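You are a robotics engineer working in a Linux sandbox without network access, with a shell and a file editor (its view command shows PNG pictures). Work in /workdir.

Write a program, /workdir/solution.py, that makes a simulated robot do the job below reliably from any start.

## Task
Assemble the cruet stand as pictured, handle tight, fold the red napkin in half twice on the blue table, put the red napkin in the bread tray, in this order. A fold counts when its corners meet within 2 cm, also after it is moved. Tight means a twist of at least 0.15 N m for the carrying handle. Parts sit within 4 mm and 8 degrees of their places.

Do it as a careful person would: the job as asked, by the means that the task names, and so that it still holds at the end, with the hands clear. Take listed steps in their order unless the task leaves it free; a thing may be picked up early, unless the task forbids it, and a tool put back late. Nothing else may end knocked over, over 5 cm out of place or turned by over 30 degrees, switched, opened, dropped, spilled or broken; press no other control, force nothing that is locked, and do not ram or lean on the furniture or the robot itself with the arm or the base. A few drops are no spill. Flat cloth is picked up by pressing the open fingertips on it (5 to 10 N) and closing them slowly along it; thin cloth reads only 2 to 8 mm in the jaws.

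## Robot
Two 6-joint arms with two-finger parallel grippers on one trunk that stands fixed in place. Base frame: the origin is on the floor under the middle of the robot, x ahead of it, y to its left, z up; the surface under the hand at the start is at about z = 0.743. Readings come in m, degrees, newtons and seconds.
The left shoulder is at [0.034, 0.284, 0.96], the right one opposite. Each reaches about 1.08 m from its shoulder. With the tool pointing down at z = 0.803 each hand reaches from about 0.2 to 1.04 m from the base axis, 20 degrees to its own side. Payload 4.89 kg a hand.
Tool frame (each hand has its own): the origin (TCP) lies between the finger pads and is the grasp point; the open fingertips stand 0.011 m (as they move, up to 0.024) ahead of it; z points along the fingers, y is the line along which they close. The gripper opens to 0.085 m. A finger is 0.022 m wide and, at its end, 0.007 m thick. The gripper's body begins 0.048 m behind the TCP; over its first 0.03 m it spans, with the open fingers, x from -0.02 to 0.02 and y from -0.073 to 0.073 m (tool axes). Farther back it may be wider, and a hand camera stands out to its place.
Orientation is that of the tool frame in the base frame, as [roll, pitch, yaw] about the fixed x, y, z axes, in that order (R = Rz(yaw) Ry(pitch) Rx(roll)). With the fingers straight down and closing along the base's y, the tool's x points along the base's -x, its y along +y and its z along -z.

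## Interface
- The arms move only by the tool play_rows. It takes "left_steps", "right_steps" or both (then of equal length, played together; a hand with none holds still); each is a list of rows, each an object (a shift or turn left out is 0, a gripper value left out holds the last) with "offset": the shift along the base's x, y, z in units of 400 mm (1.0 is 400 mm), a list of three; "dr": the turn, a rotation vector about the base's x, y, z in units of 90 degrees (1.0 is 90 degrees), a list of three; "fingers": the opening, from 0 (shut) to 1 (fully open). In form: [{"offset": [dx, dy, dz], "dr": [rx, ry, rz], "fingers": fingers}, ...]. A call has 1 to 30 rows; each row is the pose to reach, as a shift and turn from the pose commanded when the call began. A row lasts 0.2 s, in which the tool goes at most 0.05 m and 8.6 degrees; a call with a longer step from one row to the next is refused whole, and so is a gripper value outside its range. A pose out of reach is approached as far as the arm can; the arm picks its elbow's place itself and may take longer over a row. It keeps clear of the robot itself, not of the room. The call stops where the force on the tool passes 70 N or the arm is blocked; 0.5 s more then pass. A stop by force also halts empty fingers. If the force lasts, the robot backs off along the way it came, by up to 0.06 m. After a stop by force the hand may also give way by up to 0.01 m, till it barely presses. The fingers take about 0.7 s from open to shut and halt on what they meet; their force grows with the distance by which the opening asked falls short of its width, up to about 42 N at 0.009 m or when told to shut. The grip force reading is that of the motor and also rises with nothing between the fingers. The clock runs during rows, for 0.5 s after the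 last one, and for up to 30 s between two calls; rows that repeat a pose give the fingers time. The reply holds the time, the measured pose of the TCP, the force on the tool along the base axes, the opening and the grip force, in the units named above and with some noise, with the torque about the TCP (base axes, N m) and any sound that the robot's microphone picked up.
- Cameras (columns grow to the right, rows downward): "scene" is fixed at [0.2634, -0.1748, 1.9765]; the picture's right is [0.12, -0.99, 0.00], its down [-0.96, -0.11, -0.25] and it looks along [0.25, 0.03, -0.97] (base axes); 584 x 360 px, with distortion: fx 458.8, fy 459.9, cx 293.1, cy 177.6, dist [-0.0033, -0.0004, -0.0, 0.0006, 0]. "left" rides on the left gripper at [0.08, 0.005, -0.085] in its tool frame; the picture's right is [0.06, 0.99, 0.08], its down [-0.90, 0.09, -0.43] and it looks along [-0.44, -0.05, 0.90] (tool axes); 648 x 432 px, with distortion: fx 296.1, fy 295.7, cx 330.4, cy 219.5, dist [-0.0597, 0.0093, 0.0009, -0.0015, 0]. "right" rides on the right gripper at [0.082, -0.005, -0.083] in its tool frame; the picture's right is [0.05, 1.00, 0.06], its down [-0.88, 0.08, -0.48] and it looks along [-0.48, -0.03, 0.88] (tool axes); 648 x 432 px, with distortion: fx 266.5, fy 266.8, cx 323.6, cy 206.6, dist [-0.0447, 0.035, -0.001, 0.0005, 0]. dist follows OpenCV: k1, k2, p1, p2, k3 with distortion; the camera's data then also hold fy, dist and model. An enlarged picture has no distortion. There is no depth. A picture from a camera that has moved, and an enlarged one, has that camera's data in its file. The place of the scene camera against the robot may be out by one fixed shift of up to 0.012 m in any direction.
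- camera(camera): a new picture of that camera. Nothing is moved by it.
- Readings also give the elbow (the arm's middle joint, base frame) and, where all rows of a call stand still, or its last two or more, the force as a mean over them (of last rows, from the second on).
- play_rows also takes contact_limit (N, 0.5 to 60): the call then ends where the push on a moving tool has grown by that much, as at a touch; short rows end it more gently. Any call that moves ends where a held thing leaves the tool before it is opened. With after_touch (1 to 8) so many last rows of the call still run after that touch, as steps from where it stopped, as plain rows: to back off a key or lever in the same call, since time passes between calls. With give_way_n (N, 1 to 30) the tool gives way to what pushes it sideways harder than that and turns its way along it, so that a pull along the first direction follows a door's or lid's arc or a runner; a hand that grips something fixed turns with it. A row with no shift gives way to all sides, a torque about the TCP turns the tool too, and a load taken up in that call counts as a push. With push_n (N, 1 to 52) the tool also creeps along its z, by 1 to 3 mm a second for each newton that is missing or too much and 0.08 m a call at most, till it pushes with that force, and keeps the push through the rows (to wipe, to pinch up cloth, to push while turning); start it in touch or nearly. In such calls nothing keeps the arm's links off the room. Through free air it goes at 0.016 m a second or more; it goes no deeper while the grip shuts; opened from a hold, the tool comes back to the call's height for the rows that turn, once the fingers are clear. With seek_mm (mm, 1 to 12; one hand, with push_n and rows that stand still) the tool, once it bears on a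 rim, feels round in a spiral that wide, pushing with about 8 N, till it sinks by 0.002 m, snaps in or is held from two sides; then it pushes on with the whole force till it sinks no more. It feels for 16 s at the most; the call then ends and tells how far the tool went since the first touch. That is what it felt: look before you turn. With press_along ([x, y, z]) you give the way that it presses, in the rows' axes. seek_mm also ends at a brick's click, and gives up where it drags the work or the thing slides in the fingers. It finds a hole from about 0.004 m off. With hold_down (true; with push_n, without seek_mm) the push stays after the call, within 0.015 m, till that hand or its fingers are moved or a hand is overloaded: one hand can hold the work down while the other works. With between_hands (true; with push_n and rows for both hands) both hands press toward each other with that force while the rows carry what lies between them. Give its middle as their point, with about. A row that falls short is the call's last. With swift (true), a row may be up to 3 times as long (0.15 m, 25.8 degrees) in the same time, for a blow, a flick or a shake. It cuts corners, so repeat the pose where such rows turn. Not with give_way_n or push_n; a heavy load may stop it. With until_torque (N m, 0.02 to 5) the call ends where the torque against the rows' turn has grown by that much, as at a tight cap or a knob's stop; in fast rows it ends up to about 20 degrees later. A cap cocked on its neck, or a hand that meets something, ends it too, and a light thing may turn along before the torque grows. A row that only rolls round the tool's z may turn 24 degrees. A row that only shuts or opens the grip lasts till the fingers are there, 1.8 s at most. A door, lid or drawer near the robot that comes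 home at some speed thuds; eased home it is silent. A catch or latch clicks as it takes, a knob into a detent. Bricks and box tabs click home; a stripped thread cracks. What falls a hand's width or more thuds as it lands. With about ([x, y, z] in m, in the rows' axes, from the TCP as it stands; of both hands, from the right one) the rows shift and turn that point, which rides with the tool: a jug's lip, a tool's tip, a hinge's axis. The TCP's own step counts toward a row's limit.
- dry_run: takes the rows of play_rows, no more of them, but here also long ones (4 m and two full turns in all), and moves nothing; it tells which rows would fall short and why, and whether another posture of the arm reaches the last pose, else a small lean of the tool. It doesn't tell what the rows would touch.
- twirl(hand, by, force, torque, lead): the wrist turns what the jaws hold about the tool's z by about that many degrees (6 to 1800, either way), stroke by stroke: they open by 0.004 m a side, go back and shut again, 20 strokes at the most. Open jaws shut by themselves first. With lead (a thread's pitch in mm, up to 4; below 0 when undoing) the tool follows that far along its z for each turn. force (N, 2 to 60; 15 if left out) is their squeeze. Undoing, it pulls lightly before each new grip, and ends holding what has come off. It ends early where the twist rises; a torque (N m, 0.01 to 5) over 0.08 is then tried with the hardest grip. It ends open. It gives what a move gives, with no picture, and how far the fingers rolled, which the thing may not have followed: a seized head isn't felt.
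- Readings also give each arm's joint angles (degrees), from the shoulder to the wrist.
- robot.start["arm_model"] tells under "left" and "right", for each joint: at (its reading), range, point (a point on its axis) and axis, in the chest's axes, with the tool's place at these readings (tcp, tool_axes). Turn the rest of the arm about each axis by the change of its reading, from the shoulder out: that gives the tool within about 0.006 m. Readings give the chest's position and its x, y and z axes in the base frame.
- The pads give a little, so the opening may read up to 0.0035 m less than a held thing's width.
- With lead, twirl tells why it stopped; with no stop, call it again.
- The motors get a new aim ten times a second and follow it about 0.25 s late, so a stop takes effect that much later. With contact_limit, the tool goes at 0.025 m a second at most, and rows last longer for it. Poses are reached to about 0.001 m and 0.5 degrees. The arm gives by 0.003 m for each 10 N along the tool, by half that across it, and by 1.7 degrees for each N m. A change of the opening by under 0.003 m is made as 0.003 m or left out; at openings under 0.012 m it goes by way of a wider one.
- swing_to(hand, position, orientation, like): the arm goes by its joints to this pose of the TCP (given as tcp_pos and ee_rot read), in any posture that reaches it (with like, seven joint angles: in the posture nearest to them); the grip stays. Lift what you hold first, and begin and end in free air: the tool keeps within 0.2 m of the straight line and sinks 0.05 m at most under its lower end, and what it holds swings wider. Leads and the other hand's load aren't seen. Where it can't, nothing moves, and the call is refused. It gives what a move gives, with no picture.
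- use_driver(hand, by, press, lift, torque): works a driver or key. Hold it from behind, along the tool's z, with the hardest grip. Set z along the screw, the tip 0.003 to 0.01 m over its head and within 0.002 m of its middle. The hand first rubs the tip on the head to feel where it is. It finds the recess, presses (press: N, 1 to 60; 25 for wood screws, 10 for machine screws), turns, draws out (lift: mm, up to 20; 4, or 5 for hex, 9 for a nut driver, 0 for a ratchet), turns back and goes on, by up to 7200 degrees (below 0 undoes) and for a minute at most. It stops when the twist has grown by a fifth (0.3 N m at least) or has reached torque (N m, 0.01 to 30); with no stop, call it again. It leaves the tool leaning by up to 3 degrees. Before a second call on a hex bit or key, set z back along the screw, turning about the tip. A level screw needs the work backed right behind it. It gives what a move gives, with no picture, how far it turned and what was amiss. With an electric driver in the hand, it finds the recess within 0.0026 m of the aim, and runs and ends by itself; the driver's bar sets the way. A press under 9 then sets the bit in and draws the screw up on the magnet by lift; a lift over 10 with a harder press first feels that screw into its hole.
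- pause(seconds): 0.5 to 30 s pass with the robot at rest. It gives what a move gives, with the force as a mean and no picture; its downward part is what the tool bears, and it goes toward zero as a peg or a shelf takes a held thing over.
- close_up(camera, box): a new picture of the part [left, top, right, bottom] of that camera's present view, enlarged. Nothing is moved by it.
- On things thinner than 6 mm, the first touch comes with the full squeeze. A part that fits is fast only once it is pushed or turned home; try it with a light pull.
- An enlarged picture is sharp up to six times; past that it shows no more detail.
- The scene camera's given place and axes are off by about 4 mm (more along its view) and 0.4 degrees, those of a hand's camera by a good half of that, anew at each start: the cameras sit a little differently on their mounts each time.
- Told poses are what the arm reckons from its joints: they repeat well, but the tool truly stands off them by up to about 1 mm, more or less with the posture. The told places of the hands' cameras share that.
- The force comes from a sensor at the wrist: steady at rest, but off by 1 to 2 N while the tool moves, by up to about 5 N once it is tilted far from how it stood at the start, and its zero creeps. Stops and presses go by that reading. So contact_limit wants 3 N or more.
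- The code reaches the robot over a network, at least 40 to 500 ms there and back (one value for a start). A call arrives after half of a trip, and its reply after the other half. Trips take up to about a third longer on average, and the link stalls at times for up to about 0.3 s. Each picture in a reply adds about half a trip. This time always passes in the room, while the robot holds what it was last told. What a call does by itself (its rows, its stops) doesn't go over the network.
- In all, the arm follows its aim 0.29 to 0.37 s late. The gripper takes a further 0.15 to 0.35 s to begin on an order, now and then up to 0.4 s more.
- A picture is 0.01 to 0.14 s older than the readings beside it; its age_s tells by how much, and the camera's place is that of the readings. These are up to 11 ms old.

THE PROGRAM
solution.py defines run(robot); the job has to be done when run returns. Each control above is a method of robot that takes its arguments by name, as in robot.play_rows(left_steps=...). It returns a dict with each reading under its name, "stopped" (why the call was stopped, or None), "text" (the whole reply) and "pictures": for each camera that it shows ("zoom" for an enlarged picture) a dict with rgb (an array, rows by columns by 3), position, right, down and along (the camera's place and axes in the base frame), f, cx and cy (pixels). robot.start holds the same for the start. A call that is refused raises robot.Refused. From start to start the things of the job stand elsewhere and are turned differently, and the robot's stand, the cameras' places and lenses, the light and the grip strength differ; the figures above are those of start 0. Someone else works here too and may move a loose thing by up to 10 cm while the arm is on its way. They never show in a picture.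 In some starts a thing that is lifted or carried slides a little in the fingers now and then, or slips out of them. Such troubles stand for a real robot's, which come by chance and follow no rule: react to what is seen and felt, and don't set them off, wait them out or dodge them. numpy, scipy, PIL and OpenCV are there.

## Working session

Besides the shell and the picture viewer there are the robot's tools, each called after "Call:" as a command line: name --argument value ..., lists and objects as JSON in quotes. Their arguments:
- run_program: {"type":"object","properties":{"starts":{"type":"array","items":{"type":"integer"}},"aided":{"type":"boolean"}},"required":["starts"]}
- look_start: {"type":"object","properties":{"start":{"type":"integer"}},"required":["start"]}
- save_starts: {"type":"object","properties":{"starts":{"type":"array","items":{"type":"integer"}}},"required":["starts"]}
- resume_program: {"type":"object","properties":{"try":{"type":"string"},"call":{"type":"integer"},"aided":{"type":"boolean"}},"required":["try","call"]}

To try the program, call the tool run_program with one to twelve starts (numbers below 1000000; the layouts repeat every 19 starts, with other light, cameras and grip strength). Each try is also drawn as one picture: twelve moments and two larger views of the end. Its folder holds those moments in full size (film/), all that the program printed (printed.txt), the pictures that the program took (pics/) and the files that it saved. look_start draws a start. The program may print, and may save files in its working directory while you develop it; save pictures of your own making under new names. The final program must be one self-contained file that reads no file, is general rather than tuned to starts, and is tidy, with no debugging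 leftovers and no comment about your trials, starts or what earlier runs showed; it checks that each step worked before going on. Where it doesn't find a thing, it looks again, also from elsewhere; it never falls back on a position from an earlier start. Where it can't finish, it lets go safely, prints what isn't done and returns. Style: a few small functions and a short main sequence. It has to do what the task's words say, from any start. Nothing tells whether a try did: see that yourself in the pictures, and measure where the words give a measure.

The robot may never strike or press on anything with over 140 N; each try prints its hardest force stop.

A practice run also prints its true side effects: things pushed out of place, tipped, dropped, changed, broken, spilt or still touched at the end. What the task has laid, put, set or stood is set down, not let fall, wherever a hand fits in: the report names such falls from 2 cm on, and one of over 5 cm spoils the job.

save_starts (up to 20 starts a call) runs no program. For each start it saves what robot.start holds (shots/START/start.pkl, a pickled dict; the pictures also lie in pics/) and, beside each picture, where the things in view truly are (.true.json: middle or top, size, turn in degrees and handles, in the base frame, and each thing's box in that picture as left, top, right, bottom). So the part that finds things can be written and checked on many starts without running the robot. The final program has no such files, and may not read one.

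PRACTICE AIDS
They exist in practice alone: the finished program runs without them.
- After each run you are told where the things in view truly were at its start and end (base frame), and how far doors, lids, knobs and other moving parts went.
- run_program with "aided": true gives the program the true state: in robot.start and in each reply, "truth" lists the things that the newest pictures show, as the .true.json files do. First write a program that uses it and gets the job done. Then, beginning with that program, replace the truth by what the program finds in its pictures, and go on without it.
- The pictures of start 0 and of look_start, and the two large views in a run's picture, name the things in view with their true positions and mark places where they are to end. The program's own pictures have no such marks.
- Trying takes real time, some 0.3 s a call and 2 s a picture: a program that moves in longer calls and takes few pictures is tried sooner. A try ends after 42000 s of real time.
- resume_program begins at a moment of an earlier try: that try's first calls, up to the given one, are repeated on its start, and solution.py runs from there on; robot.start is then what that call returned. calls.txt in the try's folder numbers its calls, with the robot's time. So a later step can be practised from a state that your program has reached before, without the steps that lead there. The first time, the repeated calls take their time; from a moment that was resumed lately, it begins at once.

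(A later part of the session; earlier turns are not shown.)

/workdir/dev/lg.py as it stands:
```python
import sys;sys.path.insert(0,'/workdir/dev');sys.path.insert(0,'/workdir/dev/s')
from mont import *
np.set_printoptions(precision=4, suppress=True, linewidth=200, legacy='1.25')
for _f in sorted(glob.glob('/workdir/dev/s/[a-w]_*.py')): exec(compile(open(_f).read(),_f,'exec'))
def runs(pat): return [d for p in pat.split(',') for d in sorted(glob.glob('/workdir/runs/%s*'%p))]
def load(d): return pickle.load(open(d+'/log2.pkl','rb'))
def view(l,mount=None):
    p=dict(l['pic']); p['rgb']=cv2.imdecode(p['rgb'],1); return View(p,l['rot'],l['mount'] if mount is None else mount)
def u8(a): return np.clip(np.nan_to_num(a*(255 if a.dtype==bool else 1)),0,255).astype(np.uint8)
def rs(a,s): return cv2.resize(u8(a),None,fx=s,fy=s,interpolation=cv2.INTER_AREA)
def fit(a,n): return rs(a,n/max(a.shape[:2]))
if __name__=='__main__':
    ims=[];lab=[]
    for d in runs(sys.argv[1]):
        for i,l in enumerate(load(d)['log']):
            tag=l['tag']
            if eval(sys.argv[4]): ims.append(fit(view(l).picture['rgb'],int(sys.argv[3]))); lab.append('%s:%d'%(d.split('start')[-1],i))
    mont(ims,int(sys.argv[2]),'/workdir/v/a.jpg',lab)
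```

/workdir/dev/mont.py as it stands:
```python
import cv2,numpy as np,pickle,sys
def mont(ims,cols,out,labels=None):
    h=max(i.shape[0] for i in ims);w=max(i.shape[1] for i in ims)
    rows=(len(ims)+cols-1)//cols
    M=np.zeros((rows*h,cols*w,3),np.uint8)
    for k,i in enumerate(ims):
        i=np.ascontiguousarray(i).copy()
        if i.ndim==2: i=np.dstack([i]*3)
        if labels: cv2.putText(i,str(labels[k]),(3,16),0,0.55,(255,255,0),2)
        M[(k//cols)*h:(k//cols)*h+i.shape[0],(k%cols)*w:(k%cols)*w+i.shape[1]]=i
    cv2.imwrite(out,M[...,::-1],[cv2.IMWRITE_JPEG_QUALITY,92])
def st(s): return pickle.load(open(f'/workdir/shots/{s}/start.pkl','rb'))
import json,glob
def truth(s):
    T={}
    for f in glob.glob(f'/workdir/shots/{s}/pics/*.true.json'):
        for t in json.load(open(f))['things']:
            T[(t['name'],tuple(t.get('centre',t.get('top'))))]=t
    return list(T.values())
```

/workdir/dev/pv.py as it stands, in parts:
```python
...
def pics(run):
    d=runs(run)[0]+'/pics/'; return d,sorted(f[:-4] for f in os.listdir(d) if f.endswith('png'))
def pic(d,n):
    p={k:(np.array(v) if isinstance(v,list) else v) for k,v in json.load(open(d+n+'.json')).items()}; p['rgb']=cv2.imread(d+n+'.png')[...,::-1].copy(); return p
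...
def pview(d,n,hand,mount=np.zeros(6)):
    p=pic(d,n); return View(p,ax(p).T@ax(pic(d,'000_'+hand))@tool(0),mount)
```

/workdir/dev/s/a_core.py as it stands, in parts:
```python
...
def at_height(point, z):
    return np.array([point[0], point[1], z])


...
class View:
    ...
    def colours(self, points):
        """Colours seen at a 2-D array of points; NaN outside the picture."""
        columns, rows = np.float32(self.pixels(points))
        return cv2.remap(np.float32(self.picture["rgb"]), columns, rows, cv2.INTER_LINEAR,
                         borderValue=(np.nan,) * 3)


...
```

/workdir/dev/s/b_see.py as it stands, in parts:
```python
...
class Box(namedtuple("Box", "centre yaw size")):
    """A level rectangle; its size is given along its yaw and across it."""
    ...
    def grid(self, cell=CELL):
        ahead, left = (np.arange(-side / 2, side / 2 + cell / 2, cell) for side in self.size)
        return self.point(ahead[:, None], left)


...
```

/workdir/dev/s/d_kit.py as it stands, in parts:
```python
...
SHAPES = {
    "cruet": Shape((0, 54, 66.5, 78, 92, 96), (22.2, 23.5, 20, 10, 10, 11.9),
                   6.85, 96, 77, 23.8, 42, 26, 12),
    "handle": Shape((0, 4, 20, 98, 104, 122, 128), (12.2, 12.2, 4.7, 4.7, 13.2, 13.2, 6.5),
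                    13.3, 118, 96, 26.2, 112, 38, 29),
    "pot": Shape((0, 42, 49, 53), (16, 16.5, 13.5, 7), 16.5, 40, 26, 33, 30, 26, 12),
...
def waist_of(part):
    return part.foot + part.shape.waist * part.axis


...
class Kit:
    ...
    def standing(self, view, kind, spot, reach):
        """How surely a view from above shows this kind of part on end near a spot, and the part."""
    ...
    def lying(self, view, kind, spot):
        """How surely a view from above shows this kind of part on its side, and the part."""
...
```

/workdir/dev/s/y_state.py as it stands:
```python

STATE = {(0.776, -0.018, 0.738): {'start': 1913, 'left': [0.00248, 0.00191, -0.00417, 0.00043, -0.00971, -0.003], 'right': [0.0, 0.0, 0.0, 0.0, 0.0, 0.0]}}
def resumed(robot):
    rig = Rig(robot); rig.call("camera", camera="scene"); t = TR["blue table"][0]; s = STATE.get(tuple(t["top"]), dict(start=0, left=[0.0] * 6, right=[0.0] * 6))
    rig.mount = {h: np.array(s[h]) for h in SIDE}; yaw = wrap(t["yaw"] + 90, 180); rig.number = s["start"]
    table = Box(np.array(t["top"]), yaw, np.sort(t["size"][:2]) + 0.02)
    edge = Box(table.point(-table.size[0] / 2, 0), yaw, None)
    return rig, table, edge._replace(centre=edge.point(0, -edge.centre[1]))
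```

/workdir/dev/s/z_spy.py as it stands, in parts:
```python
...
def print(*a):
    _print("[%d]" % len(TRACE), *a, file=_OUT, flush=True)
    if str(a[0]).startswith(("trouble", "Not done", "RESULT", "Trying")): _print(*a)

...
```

View /workdir/runs/064_start5709/film.png

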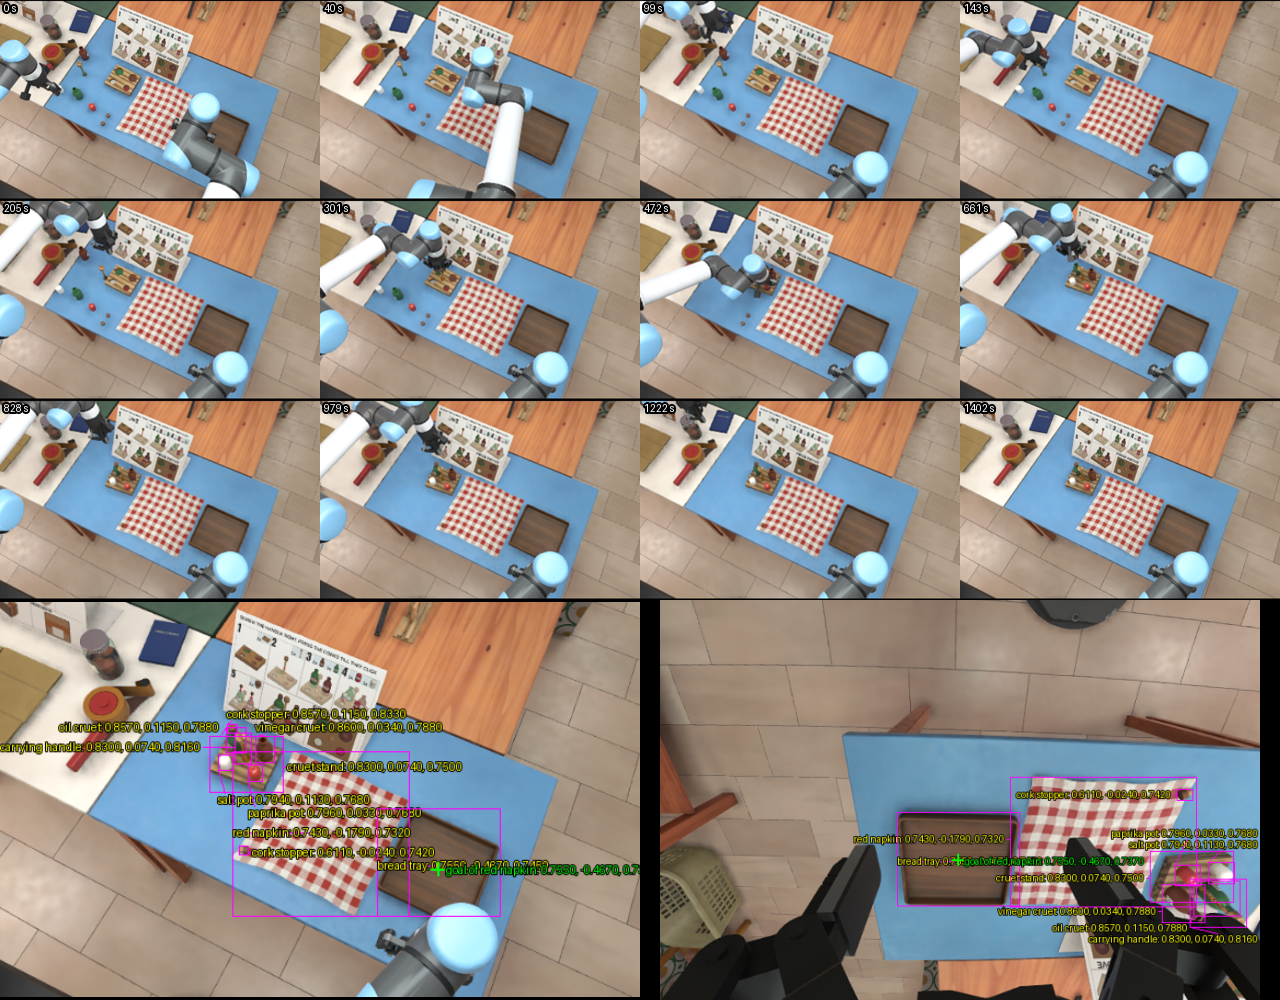

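```bash
cd /workdir && ls runs/064_start5709 runs/064_start5709/pics | head -30; ls runs/064_start5709/pics/*.png | wc -l; cat dev/pv.py; tail -150 runs/064_start5709/calls.txt | cut -c1-150 | head -60
```

```text
runs/064_start5709:
calls.txt
film
film.png
pics
printed.txt
solution.py

runs/064_start5709/pics:
000_left.json
000_left.png
000_right.json
000_right.png
000_scene.json
000_scene.png
001_left.json
001_left.png
002_right.json
002_right.png
004_left.json
004_left.png
005_right.json
005_right.png
008_left.json
008_left.png
009_right.json
009_right.png
020_right.json
020_right.png
023_right.json
251
from lg import *
import os
def pics(run):
    d=runs(run)[0]+'/pics/'; return d,sorted(f[:-4] for f in os.listdir(d) if f.endswith('png'))
def pic(d,n):
    p={k:(np.array(v) if isinstance(v,list) else v) for k,v in json.load(open(d+n+'.json')).items()}; p['rgb']=cv2.imread(d+n+'.png')[...,::-1].copy(); return p
def ax(p): return np.array([p[k] for k in ('right','down','along')])
def pview(d,n,hand,mount=np.zeros(6)):
    p=pic(d,n); return View(p,ax(p).T@ax(pic(d,'000_'+hand))@tool(0),mount)
437 1019.9 s play_rows
438 1020.3 s close_up
439 1021.1 s close_up
440 1027.8 s play_rows
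441 1028.2 s close_up
442 1029.0 s close_up
443 1036.1 s play_rows
444 1036.5 s close_up
445 1037.4 s close_up
446 1044.9 s play_rows
447 1045.3 s close_up
448 1051.1 s play_rows
449 1051.5 s close_up
450 1052.4 s close_up
451 1058.8 s play_rows
452 1063.8 s play_rows
453 1064.2 s close_up
454 1067.3 s play_rows
455 1067.8 s close_up
456 1068.5 s close_up
457 1076.8 s play_rows
458 1077.4 s close_up
459 1078.2 s close_up
460 1085.5 s play_rows
461 1085.9 s close_up
462 1088.2 s play_rows
463 1088.7 s close_up
464 1090.1 s play_rows
465 1093.5 s play_rows
466 1094.0 s camera
467 1096.2 s play_rows
468 1096.6 s camera
469 1098.9 s play_rows
470 1099.4 s camera
471 1102.5 s play_rows
472 1103.2 s camera
473 1106.1 s play_rows
474 1106.5 s camera
475 1108.7 s play_rows
476 1109.1 s camera
477 1112.1 s play_rows
478 1112.5 s close_up
479 1114.8 s play_rows
480 1115.1 s close_up
481 1117.4 s play_rows
482 1117.8 s close_up
483 1118.6 s close_up
484 1127.3 s play_rows
485 1127.8 s close_up
486 1128.8 s close_up
487 1135.6 s play_rows
488 1139.0 s play_rows
489 1139.5 s close_up
490 1140.2 s close_up
491 1147.3 s play_rows
492 1147.7 s close_up
493 1148.5 s close_up
494 1156.3 s play_rows
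495 1156.8 s close_up
496 1162.6 s play_rows
```

```bash
cd /workdir && cat dev/lg.py | head -60; cat > dev/q1.py <<'E'
from pv import *
d,ns=pics('064_start5709')
for n in ns:
    k=int(n[:3])
    if 215<k<400:
        p=json.load(open(d+n+'.json'))
        print(n,np.round(p['position'],3),round(p['f']))
E
cd dev && python q1.py
```

```text
import sys;sys.path.insert(0,'/workdir/dev');sys.path.insert(0,'/workdir/dev/s')
from mont import *
np.set_printoptions(precision=4, suppress=True, linewidth=200, legacy='1.25')
for _f in sorted(glob.glob('/workdir/dev/s/[a-w]_*.py')): exec(compile(open(_f).read(),_f,'exec'))
def runs(pat): return [d for p in pat.split(',') for d in sorted(glob.glob('/workdir/runs/%s*'%p))]
def load(d): return pickle.load(open(d+'/log2.pkl','rb'))
def view(l,mount=None):
    p=dict(l['pic']); p['rgb']=cv2.imdecode(p['rgb'],1); return View(p,l['rot'],l['mount'] if mount is None else mount)
def u8(a): return np.clip(np.nan_to_num(a*(255 if a.dtype==bool else 1)),0,255).astype(np.uint8)
def rs(a,s): return cv2.resize(u8(a),None,fx=s,fy=s,interpolation=cv2.INTER_AREA)
def fit(a,n): return rs(a,n/max(a.shape[:2]))
if __name__=='__main__':
    ims=[];lab=[]
    for d in runs(sys.argv[1]):
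        for i,l in enumerate(load(d)['log']):
            tag=l['tag']
            if eval(sys.argv[4]): ims.append(fit(view(l).picture['rgb'],int(sys.argv[3]))); lab.append('%s:%d'%(d.split('start')[-1],i))
    mont(ims,int(sys.argv[2]),'/workdir/v/a.jpg',lab)
219_zoom [0.829 0.074 1.055] 494
221_zoom [0.86  0.033 1.061] 1282
223_zoom [0.652 0.345 1.051] 1165
239_zoom [0.828 0.074 1.055] 491
241_zoom [0.793 0.113 1.06 ] 1282
243_zoom [0.633 0.146 1.052] 1151
258_zoom [0.828 0.074 1.055] 491
260_zoom [0.797 0.032 1.06 ] 1297
262_zoom [0.857 0.115 1.061] 1282
264_zoom [0.579 0.062 1.051] 1164
273_left [0.606 0.014 1.081] 237
275_left [0.615 0.205 1.081] 237
277_left [0.622 0.374 1.081] 237
279_left [0.842 0.364 1.081] 237
282_left [0.836 0.215 1.081] 237
284_left [0.807 0.036 1.081] 237
286_zoom [0.83  0.075 1.055] 491
288_zoom [0.627 0.056 1.051] 1151
290_zoom [ 0.614 -0.028  1.051] 1151
291_zoom [ 0.614 -0.028  1.051] 525
294_zoom [0.863 0.068 1.075] 1151
295_zoom [0.863 0.068 1.075] 525
298_zoom [0.886 0.024 1.074] 1164
299_zoom [0.886 0.024 1.074] 525
301_zoom [0.838 0.056 1.075] 1164
303_zoom [0.87  0.087 1.074] 1151
304_zoom [0.87  0.087 1.074] 522
306_zoom [0.816 0.037 1.075] 1151
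308_zoom [0.809 0.098 1.076] 1151
310_zoom [0.767 0.126 1.075] 1151
311_zoom [0.767 0.126 1.075] 522
314_zoom [0.806 0.012 1.075] 1151
316_zoom [0.876 0.002 1.075] 1151
317_zoom [0.876 0.002 1.075] 525
319_zoom [0.886 0.108 1.075] 1165
320_zoom [0.886 0.108 1.075] 528
323_zoom [0.884 0.369 1.05 ] 1150
324_zoom [0.884 0.369 1.05 ] 520
327_zoom [0.857 0.116 1.062] 1298
329_zoom [0.626 0.058 1.051] 1151
350_zoom [0.86  0.035 1.061] 1282
353_zoom [0.881 0.009 1.075] 1164
354_zoom [0.881 0.009 1.075] 525
356_left [0.606 0.015 1.081] 237
358_left [0.615 0.205 1.081] 237
360_left [0.623 0.374 1.081] 237
362_left [0.842 0.363 1.081] 237
364_left [0.837 0.214 1.082] 237
366_left [0.805 0.036 1.08 ] 237
368_zoom [0.832 0.077 1.055] 491
370_zoom [0.886 0.025 1.075] 1164
371_zoom [0.886 0.025 1.075] 522
374_zoom [ 0.612 -0.025  1.051] 1151
375_zoom [ 0.612 -0.025  1.051] 522
378_zoom [0.862 0.074 1.075] 1164
379_zoom [0.862 0.074 1.075] 525
381_zoom [0.836 0.056 1.074] 1150
383_zoom [0.819 0.104 1.075] 1151
384_zoom [0.819 0.104 1.075] 525
386_zoom [0.817 0.037 1.076] 1164
388_zoom [0.768 0.128 1.076] 1164
389_zoom [0.768 0.128 1.076] 525
392_zoom [0.805 0.012 1.074] 1151
394_zoom [0.882 0.366 1.051] 1164
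395_zoom [0.882 0.366 1.051] 525
398_zoom [0.873 0.09  1.076] 1151
399_zoom [0.873 0.09  1.076] 525
```

```bash
cd /workdir && cat > dev/q2.py <<'E'
from pv import *
d,ns=pics('064_start5709')
names=['290_zoom','291_zoom','374_zoom','375_zoom','353_zoom','354_zoom']
mont([fit(pic(d,n)['rgb'],420) for n in names],3,'/workdir/v/a.jpg',names)
E
cd dev && python q2.py
```

```text
(no output)
```

View /workdir/v/a.jpg

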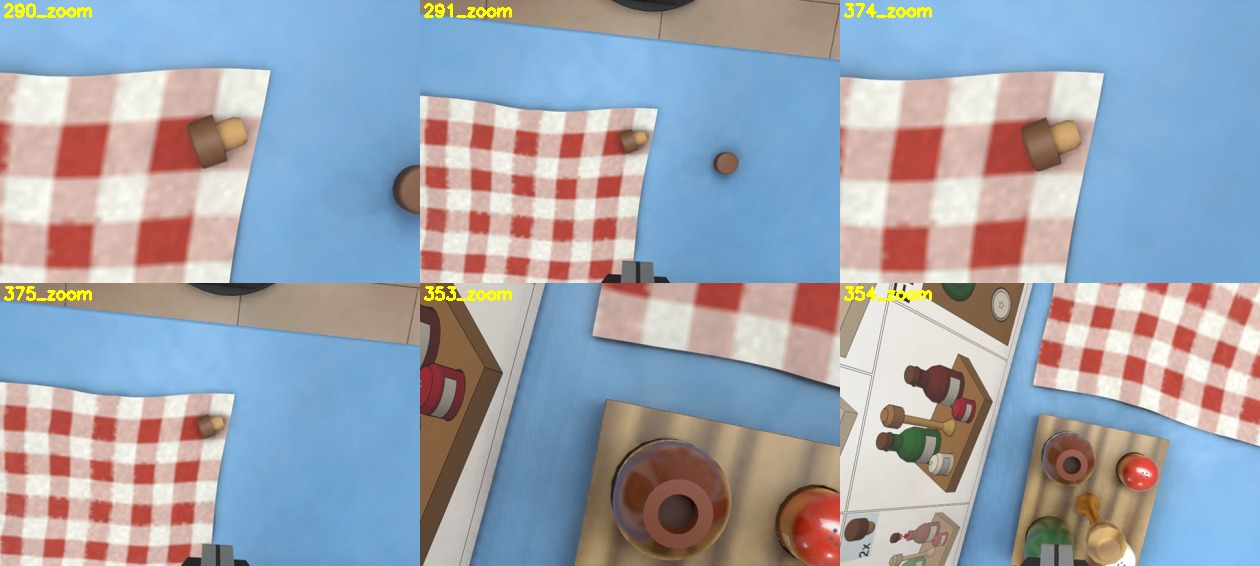

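```bash
cd /workdir && cat > dev/q3.py <<'E'
from pv import *
d,ns=pics('064_start5709')
class K(Kit):
    def __init__(s): s.scale=0.94
for sc in (0.93,0.945,0.96):
  k=K(); k.scale=sc
  for a,b,z in (('290_zoom','291_zoom',.732),('374_zoom','375_zoom',.732),('353_zoom','354_zoom',.756),('298_zoom','299_zoom',.756)):
    for n in (a,b):
        v=pview(d,n,'left'); spot=at_height(v.eye,z)
        r=[k.lying(v,kind,spot) for kind in SHAPES]+[k.standing(v,'cork',spot,.018)]
        print(sc,n,[round(s,2) for s,_ in r],waist_of(r[3][1]),r[3][1].axis)
E
cd dev && python q3.py; ls /workdir/dev; cat s/x_cork.py s/x_drop.py
```

```text
0.93 290_zoom [0.47, 0.39, 0.45, 0.61, 0.32] [ 0.6167 -0.0426  0.7416] [ 0.9622 -0.0848  0.2588]
0.93 291_zoom [0.47, 0.51, 0.47, 0.61, 0.19] [ 0.6151 -0.0427  0.7416] [0.9595 0.1116 0.2588]
0.93 374_zoom [0.42, 0.11, 0.48, 0.58, 0.34] [ 0.618  -0.0425  0.7416] [ 0.9656 -0.0252  0.2588]
0.93 375_zoom [0.5, 0.47, 0.44, 0.66, 0.28] [ 0.6171 -0.0425  0.7416] [0.9254 0.2767 0.2588]
0.93 353_zoom [0.56, 0.11, 0.59, 0.58, 0.11] [0.8819 0.0109 0.7656] [0.9062 0.3345 0.2588]
0.93 354_zoom [0.61, 0.53, 0.66, 0.53, 0.3] [0.8845 0.0116 0.7656] [-0.2167 -0.9413  0.2588]
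0.93 298_zoom [0.56, 0.11, 0.59, 0.58, 0.23] [0.8739 0.0356 0.7656] [ 0.018  -0.9658  0.2588]
0.93 299_zoom [0.69, 0.69, 0.62, 0.55, 0.19] [0.8825 0.011  0.7656] [0.9178 0.301  0.2588]
0.945 290_zoom [0.05, 0.11, 0.49, 0.61, 0.28] [ 0.6118 -0.0277  0.7417] [ 0.3652 -0.8942  0.2588]
0.945 291_zoom [0.47, 0.55, 0.45, 0.58, -0.1] [ 0.6166 -0.043   0.7417] [ 0.9586 -0.1186  0.2588]
0.945 374_zoom [0.05, 0.38, 0.49, 0.64, 0.34] [ 0.6117 -0.0273  0.7417] [ 0.363  -0.8951  0.2588]
0.945 375_zoom [0.47, 0.42, 0.5, 0.48, 0.32] [ 0.6108 -0.0255  0.7417] [ 0.3281 -0.9085  0.2588]
0.945 353_zoom [0.58, 0.36, 0.58, 0.55, 0.21] [0.882  0.0107 0.7657] [0.9187 0.2983 0.2588]
0.945 354_zoom [0.63, 0.63, 0.66, 0.61, 0.3] [0.8822 0.0106 0.7657] [0.9168 0.3043 0.2588]
0.945 298_zoom [0.5, 0.44, 0.61, 0.55, 0.11] [0.8738 0.0356 0.7657] [ 0.0328 -0.9654  0.2588]
0.945 299_zoom [0.71, 0.64, 0.64, 0.56, 0.21] [0.8826 0.0109 0.7657] [0.9236 0.283  0.2588]
0.96 290_zoom [0.54, 0.12, 0.47, 0.63, 0.34] [ 0.6118 -0.0275  0.7419] [ 0.3677 -0.8932  0.2588]
0.96 291_zoom [0.46, 0.55, 0.5, 0.56, 0.28] [ 0.6109 -0.0264  0.7419] [ 0.3682 -0.893   0.2588]
0.96 374_zoom [0.05, 0.12, 0.46, 0.63, 0.36] [ 0.6117 -0.0272  0.7419] [ 0.3617 -0.8957  0.2588]
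0.96 375_zoom [0.44, 0.52, 0.46, 0.55, 0.4] [ 0.6108 -0.0252  0.7419] [ 0.2993 -0.9184  0.2588]
0.96 353_zoom [0.57, 0.48, 0.57, 0.59, 0.19] [0.8819 0.0106 0.7659] [0.9177 0.3013 0.2588]
0.96 354_zoom [0.68, 0.66, 0.66, 0.63, 0.19] [0.8823 0.0103 0.7659] [0.9257 0.2759 0.2588]
0.96 298_zoom [0.52, 0.48, 0.5, 0.61, 0.19] [0.8819 0.0111 0.7659] [0.9082 0.3289 0.2588]
0.96 299_zoom [0.66, 0.57, 0.64, 0.55, 0.19] [0.8828 0.0107 0.7659] [0.9272 0.2707 0.2588]
base.py
c2.py
c3.py
c4.py
cl.py
cloth.py
crop.py
d_kit_old.py
e1.py
e10.py
e11.py
e12.py
e2.py
e3.py
e4.py
e5.py
e6.py
e7.py
e8.py
e9.py
ed.py
f_cloth_sideways.py
final.sh
final_054.py
final_062.py
final_064.py
handles.pkl
ids.py
lg.py
lint.py
mk.sh
mkid.py
mont.py
mounts.pkl
pv.py
q1.py
q2.py
q3.py
s
sc.sh
show.py
shown.py
state.py
t1.py
t10.py
t11.py
t12.py
t13.py
t14.py
t15.py
t2.py
t20.py
t21.py
t22.py
t23.py
t24.py
t25.py
t26.py
t27.py
t28.py
t29.py
t3.py
t30.py
t31.py
t32.py
t4.py
t5.py
t6.py
t7.py
t8.py
t9.py
tables.pkl
top.py
tr.py


def run(robot):
    rig, table, edge = resumed(robot)
    n = TR["red napkin"][0]; C = np.array(n["own_corners"])
    kit = Kit(rig, table, Box(C.mean(0), heading(C[3] - C[0]), np.array([NAPKIN] * 2)))
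    s = TR["cruet stand"][0]; kit.scale = max(s["size"][:2]) / 0.16
    kit.stand = Box(at_height(s["centre"], kit.z + STAND_TOP * kit.scale), wrap(s["yaw"] + 90, 180), STAND_SIZE * kit.scale)
    for name in ORDER[:5]:
        kit.sockets[name] = tuple(kit.stand.local(np.array(TR["carrying handle" if name == "handle" else name][0]["centre"]))[:2])
        kit.fitted.append((name, kit.shape(name.split()[-1])))
    kit.fitted.append(("oil cruet", kit.shape("cork")))
    kit.survey()
    persist(rig, 6, fit_cork, kit, "vinegar cruet")


def run(robot):
    """Practice only: lay parts on their sides first, so that standing them up gets tried."""
    rig = Rig(robot); rng = np.random.default_rng(int(robot.start["left_tcp_pos"][0] * 1e4))
    try:
        table, napkin = find_table(rig)
        kit = Kit(rig, table, napkin); kit.survey()
        for name in ("handle", NAMES["cruet"][rng.integers(2)], NAMES["pot"][rng.integers(2)], "cork"):
            try:
                part = locate(kit, name); start, _ = plan_grasp(kit, part, part.foot); lo = start.pos - part.foot - 0.02 * UP
                take(kit, part, start, part.shape.width)
                way = heading(kit.corner.point(0.15, -0.2) - part.foot) + rng.uniform(-40, 40)
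                R = turn("z", way) @ turn("y", 20 if name == "handle" else 55) @ turn("z", -way)
                rig.go(HAND, raised(start, 0.035), Pose(start.pos - lo + R @ lo + 0.04 * UP, R @ start.rot), contact_limit=15)
                rig.grip([HAND], 0.07); rig.shift(HAND, 0.1 * UP)
            except Failed as trouble:
                print("drop", trouble)
        print("RESULT dropped at call", len(TRACE))
        kit.survey()
        for name in ORDER[:-2]:
            persist(rig, 6, fit_part, kit, name)
        for name in NAMES["cruet"]:
            persist(rig, 6, fit_cork, kit, name)
        park(rig, HAND)
    except Failed as trouble:
        print("Not done:", trouble)
```

```bash
cd /workdir && cat dev/ed.py dev/mk.sh; grep -n "def resumed" -A28 dev/s/*.py dev/*.py | head -60; cat > dev/q4.py <<'E'
from pv import *
import lg
d,ns=pics('064_start5709')
class K(Kit):
    def __init__(s): s.scale=0.94
v=pview(d,'291_zoom','left')
g=Box(np.array([0.66,-0.12,0.733]),0,(0.12,0.12)).grid()
c=np.sqrt(v.colours(g)).reshape(-1,3); c=c[~np.isnan(c[:,0])]
u,s,vt=np.linalg.svd(c-c.mean(0),full_matrices=False); print(vt,s/np.sqrt(len(c)))
ims=[]
for w in ([[0.2,0],[-0.021,0.25],[-0.021,-0.25]],):
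  def unchecked(view,points): return np.sqrt(view.colours(points))@np.array(w)
  lg.looks=unchecked
  for n in ('290_zoom','291_zoom'):
    a=np.sqrt(pic(d,n)['rgb'].astype(float))@np.array(w); ims+=[fit(np.dstack([a[...,0]*90]*3),400),fit(np.dstack([128+a[...,1]*150]*3),400)]
  for sc in (0.93,0.945,0.96):
   k=K(); k.scale=sc
   for a,b,z in (('290_zoom','291_zoom',.732),('374_zoom','375_zoom',.732),('353_zoom','354_zoom',.756)):
    for n in (a,b):
        v=pview(d,n,'left'); spot=at_height(v.eye,z)
        r=[k.lying(v,kind,spot) for kind in SHAPES]
        print(sc,n,[round(s,2) for s,_ in r],waist_of(r[3][1]),r[3][1].axis)
mont(ims,2,'/workdir/v/a.jpg',['']*4)
E
cd dev && python q4.py
```

```text
def sub(f,a,b):
    f='/workdir/dev/s/'+f; s=open(f).read(); assert s.count(a)==1,(f,a,s.count(a)); open(f,'w').write(s.replace(a,b))
def cut(f,a,b,new):
    f='/workdir/dev/s/'+f; s=open(f).read(); i=s.index(a); j=s.index(b,i) if b else len(s); open(f,'w').write(s[:i]+new+s[j:])
cd /workdir; cat dev/s/[a-w]_*.py dev/s/${1:-x_main}.py dev/s/y_state.py dev/s/z_spy.py > solution.py; python dev/lint.py solution.py | grep -v "undefined show\|undefined TR\| in top"
dev/s/y_state.py:3:def resumed(robot):
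dev/s/y_state.py-4-    rig = Rig(robot); rig.call("camera", camera="scene"); t = TR["blue table"][0]; s = STATE.get(tuple(t["top"]), dict(start=0, left=[0.0] * 6, right=[0.0] * 6))
dev/s/y_state.py-5-    rig.mount = {h: np.array(s[h]) for h in SIDE}; yaw = wrap(t["yaw"] + 90, 180); rig.number = s["start"]
dev/s/y_state.py-6-    table = Box(np.array(t["top"]), yaw, np.sort(t["size"][:2]) + 0.02)
dev/s/y_state.py-7-    edge = Box(table.point(-table.size[0] / 2, 0), yaw, None)
dev/s/y_state.py-8-    return rig, table, edge._replace(centre=edge.point(0, -edge.centre[1]))
--
dev/state.py:9:def resumed(robot):
dev/state.py-10-    rig = Rig(robot); rig.call("camera", camera="scene"); t = TR["blue table"][0]; s = STATE.get(tuple(t["top"]), dict(start=0, left=[0.0] * 6, right=[0.0] * 6))
dev/state.py-11-    rig.mount = {h: np.array(s[h]) for h in SIDE}; yaw = wrap(t["yaw"] + 90, 180); rig.number = s["start"]
dev/state.py-12-    table = Box(np.array(t["top"]), yaw, np.sort(t["size"][:2]) + 0.02)
dev/state.py-13-    edge = Box(table.point(-table.size[0] / 2, 0), yaw, None)
dev/state.py-14-    return rig, table, edge._replace(centre=edge.point(0, -edge.centre[1]))
dev/state.py-15-'''%S)
[[-0.1951 -0.6778 -0.7089]
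 [-0.9775  0.0748  0.1974]
 [ 0.0807 -0.7315  0.6771]] [3.4804 0.1533 0.0207]
0.93 290_zoom [0.36, 0.34, 0.41, 0.67] [ 0.6115 -0.0268  0.7416] [ 0.3692 -0.8926  0.2588]
0.93 291_zoom [0.36, 0.51, 0.42, 0.78] [ 0.6117 -0.0279  0.7416] [ 0.3845 -0.8861  0.2588]
0.93 374_zoom [0.33, 0.33, 0.41, 0.75] [ 0.6121 -0.0281  0.7416] [ 0.3697 -0.8924  0.2588]
0.93 375_zoom [0.33, 0.51, 0.44, 0.76] [ 0.6118 -0.0276  0.7416] [ 0.3689 -0.8927  0.2588]
0.93 353_zoom [0.61, 0.11, 0.56, 0.56] [0.8818 0.011  0.7656] [0.914  0.3126 0.2588]
0.93 354_zoom [0.64, 0.5, 0.59, 0.56] [0.8843 0.012  0.7656] [-0.243  -0.9349  0.2588]
0.945 290_zoom [0.33, 0.44, 0.39, 0.66] [ 0.6115 -0.0267  0.7417] [ 0.3731 -0.891   0.2588]
0.945 291_zoom [0.36, 0.5, 0.41, 0.77] [ 0.6116 -0.0277  0.7417] [ 0.3809 -0.8877  0.2588]
0.945 374_zoom [0.38, 0.11, 0.41, 0.8] [ 0.6118 -0.0273  0.7417] [ 0.3677 -0.8932  0.2588]
0.945 375_zoom [0.36, 0.53, 0.44, 0.77] [ 0.6117 -0.0276  0.7417] [ 0.3703 -0.8921  0.2588]
0.945 353_zoom [0.57, 0.46, 0.55, 0.59] [0.8819 0.0109 0.7657] [0.9158 0.3071 0.2588]
0.945 354_zoom [0.65, 0.52, 0.58, 0.56] [0.8842 0.0117 0.7657] [-0.2446 -0.9344  0.2588]
0.96 290_zoom [0.38, 0.26, 0.42, 0.7] [ 0.6115 -0.0268  0.7419] [ 0.3689 -0.8927  0.2588]
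0.96 291_zoom [0.38, 0.48, 0.39, 0.75] [ 0.6116 -0.0277  0.7419] [ 0.3856 -0.8856  0.2588]
0.96 374_zoom [0.29, 0.12, 0.47, 0.66] [ 0.6115 -0.0267  0.7419] [ 0.377  -0.8893  0.2588]
0.96 375_zoom [0.35, 0.48, 0.49, 0.75] [ 0.6117 -0.0275  0.7419] [ 0.3661 -0.8938  0.2588]
0.96 353_zoom [0.59, 0.44, 0.55, 0.59] [0.8819 0.0109 0.7659] [0.9182 0.2999 0.2588]
0.96 354_zoom [0.57, 0.63, 0.55, 0.58] [0.8843 0.012  0.7659] [-0.2394 -0.9358  0.2588]
```

View /workdir/v/a.jpg

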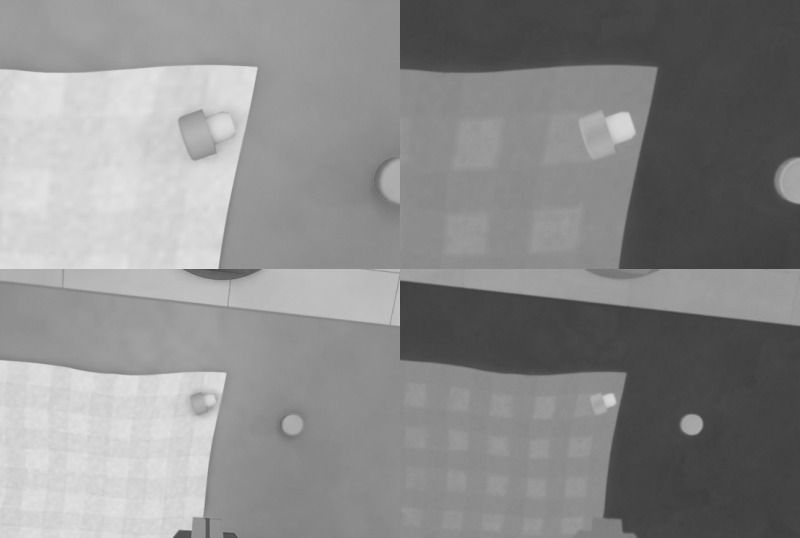

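```bash
cd /workdir && cat > dev/q5.py <<'E'
from pv import *
V=[]
for r in runs('064_,062_'):
    d=r+'/pics/'; ns=sorted(f[:-4] for f in os.listdir(d) if f.endswith('left.png'))
    n=ns[6]; v=pview(d,n,'left'); g=Box(at_height(v.eye,0.738)+[0.05,0,0],0,(0.12,0.12)).grid()
    c=np.sqrt(v.colours(g)).reshape(-1,3); c=c[~np.isnan(c[:,0])]
    u,s,vt=np.linalg.svd(c-c.mean(0),full_matrices=False); print(r[-4:],n,abs(vt[0]),s/np.sqrt(len(c)),c.max(0)**2)
E
cd dev && python q5.py; cat s/z_spy.py
```

```text
3812 037_left [0.2431 0.7071 0.664 ] [2.9226 0.171  0.0351] [225.5469 203.2109 191.1562]
3813 039_left [0.1775 0.7603 0.6248] [3.1514 0.183  0.0455] [255.     245.5264 210.8926]
3814 038_left [0.2295 0.6943 0.6821] [3.2141 0.183  0.022 ] [252.0488 240.4199 218.9551]
3815 038_left [0.1704 0.6872 0.7062] [3.2032 0.2266 0.0239] [212.4316 209.4648 204.9453]
3816 039_left [0.2025 0.7387 0.6428] [3.3073 0.1702 0.0492] [255.     255.     234.8516]
3817 038_left [0.1733 0.7617 0.6243] [3.1591 0.2062 0.0348] [239.5928 233.     220.9688]
3818 037_left [0.1757 0.7002 0.692 ] [3.3793 0.2255 0.0209] [250.5488 240.5293 239.6875]
5700 037_left [0.1301 0.7711 0.6233] [3.293  0.2052 0.0489] [236.9248 232.8301 210.1602]
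5701 038_left [0.1226 0.6398 0.7587] [3.6192 0.1782 0.0396] [239.2148 235.0781 231.2031]
5702 036_left [0.1461 0.7337 0.6636] [3.3337 0.172  0.031 ] [255.     250.543  237.2617]
5703 037_left [0.1535 0.6384 0.7543] [3.6477 0.2364 0.045 ] [219.875  233.3906 208.8906]
5709 041_left [0.1932 0.7039 0.6835] [3.3341 0.1969 0.02  ] [231.5908 249.4727 232.627 ]
3800 036_left [0.0942 0.6878 0.7198] [3.5382 0.145  0.0351] [250.0938 239.     236.5313]
3801 035_left [0.1488 0.6531 0.7425] [3.5963 0.2158 0.0306] [246.7812 236.875  226.6396]
3802 035_left [0.2054 0.793  0.5735] [2.7243 0.2062 0.0551] [205.8438 177.2627 157.3594]
3803 036_left [0.0856 0.7267 0.6816] [3.265  0.1714 0.0442] [204.1562 204.2188 180.6484]
3804 034_left [0.0938 0.7791 0.6198] [3.3068 0.1356 0.0736] [255. 255. 255.]
3805 035_left [0.1821 0.6573 0.7313] [3.3682 0.1513 0.0679] [236.3125 233.8398 228.2324]
3806 034_left [0.1876 0.6296 0.7539] [3.3059 0.1137 0.0361] [237.4141 230.8838 216.4434]
3807 037_left [0.146  0.6676 0.7301] [3.5156 0.188  0.0251] [224.375  222.0625 219.75  ]
3808 034_left [0.1804 0.694  0.697 ] [3.1934 0.2164 0.0367] [219.7295 207.9072 191.3232]
3809 038_left [0.1477 0.6251 0.7664] [3.4542 0.186  0.0403] [225.2305 207.2812 186.6875]
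3810 036_left [0.1759 0.609  0.7734] [3.7824 0.1802 0.0667] [255. 255. 255.]
3811 035_left [0.1842 0.7517 0.6333] [3.1364 0.2117 0.0438] [229.5176 219.75   199.3477]


# ---- development only
import pickle, sys, traceback
np.set_printoptions(precision=4, suppress=True, linewidth=200, legacy='1.25')
LOG = []; TR = {}; TRACE = []
_call = Rig.call; _look = Rig.look
def _who():
    f = sys._getframe(2); n = []
    while f and f.f_code.co_name not in ("run", "<module>"): n.append(f.f_code.co_name); f = f.f_back
    return "/".join(x for x in n[::-1] if not x.startswith(("<", "_")) and x not in ("go", "move", "look", "call", "shift"))
def _note(r):
    new = {}
    for t in r.get("truth") or []: new.setdefault(t["name"], []).append({k: v for k, v in t.items() if k != "box"})
    TR.update(new)
def _c(self, name, **k):
    r = _call(self, name, **k); _note(r)
    extra = [l[:300] for l in r["text"].split("\n") if l and not l.startswith(("left_", "right_", "chest", "t:", "left joints", "right joints", "picture"))]
    TRACE.append(dict(name=name, who=_who(), opts={a: b for a, b in k.items() if not a.endswith("_steps")}, hands=[a[:-6] for a in k if a.endswith("_steps")], extra=extra, truth=dict(TR), state={a: b for a, b in self.state.items() if a not in ("pictures", "truth", "text", "arm_model")}))
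    return r
def _l(self, hand, *a, **k):
    v = _look(self, hand, *a, **k); p = dict(v.picture); p["rgb"] = cv2.imencode(".png", p["rgb"])[1]
    LOG.append(dict(tag=getattr(self, "tag", "") or _who(), cam=hand, pic=p, rot=v.rot, pos=self.pose(hand).pos, mount=self.mount[hand].copy(), truth=dict(TR), call=len(TRACE), args=a))
    return v
Rig.call = _c; Rig.look = _l
_run = run
def run(robot):
    _note(robot.start)
    try: _run(robot)
    except Exception as e: print(traceback.format_exc()); _print("CRASH", repr(e)[:150])
    finally: pickle.dump(dict(log=LOG, trace=TRACE), open("log2.pkl", "wb"))

_OUT = open("out.txt", "w"); _print = print
def print(*a):
    _print("[%d]" % len(TRACE), *a, file=_OUT, flush=True)
    if str(a[0]).startswith(("trouble", "Not done", "RESULT", "Trying")): _print(*a)

def show(tag, frame, rig):
    if "red napkin" not in TR: return
    C = np.array(TR["red napkin"][0]["own_corners"]); mm = lambda x: str(np.round(x * 1000).astype(int).tolist()).replace(" ", "")
    if tag == "flat":
        t = TR["blue table"][0]; yaw = wrap(t["yaw"] + 90, 180)
        print("true edge", mm(frame.local(np.array(t["top"]) - (t["size"][1] / 2 + 0.009) * towards(yaw))), yaw - frame.yaw, C.tolist())
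    print(tag, mm(frame.local(C)), "max", mm(np.linalg.norm(C[:, None] - C, axis=2).max()), *([] if "RES" in tag else ["tip", mm(frame.local(rig.tips("right")))]))
    if SNAP and tag not in ("flat",): snap(rig, tag)

SNAP = False
def snap(rig, tag, hands=()):
    if not hasattr(rig, "scene"): rig.scene = View(rig.call("camera", camera="scene")["pictures"]["scene"], np.eye(3), np.zeros(6))
    v = rig.scene; c = np.array(TR["red napkin"][0]["centre"]); u, w = v.pixels(c + 0.17 * np.r_[v.axes, -v.axes]); H, W = v.picture["rgb"].shape[:2]
    box = np.clip([u.min(), w.min(), u.max(), w.max()], 0, [W, H] * 2).astype(int).tolist()
    p = dict(rig.call("close_up", camera="scene", box=box)["pictures"]["zoom"]); p["rgb"] = cv2.imencode(".png", p["rgb"])[1]
    LOG.append(dict(tag="snap " + tag, cam="scene", pic=p, rot=np.eye(3), mount=np.zeros(6), truth=dict(TR), call=len(TRACE)))
    rig.tag = "snap " + tag
    for h in hands: rig.look(h)
    rig.tag = ""
```

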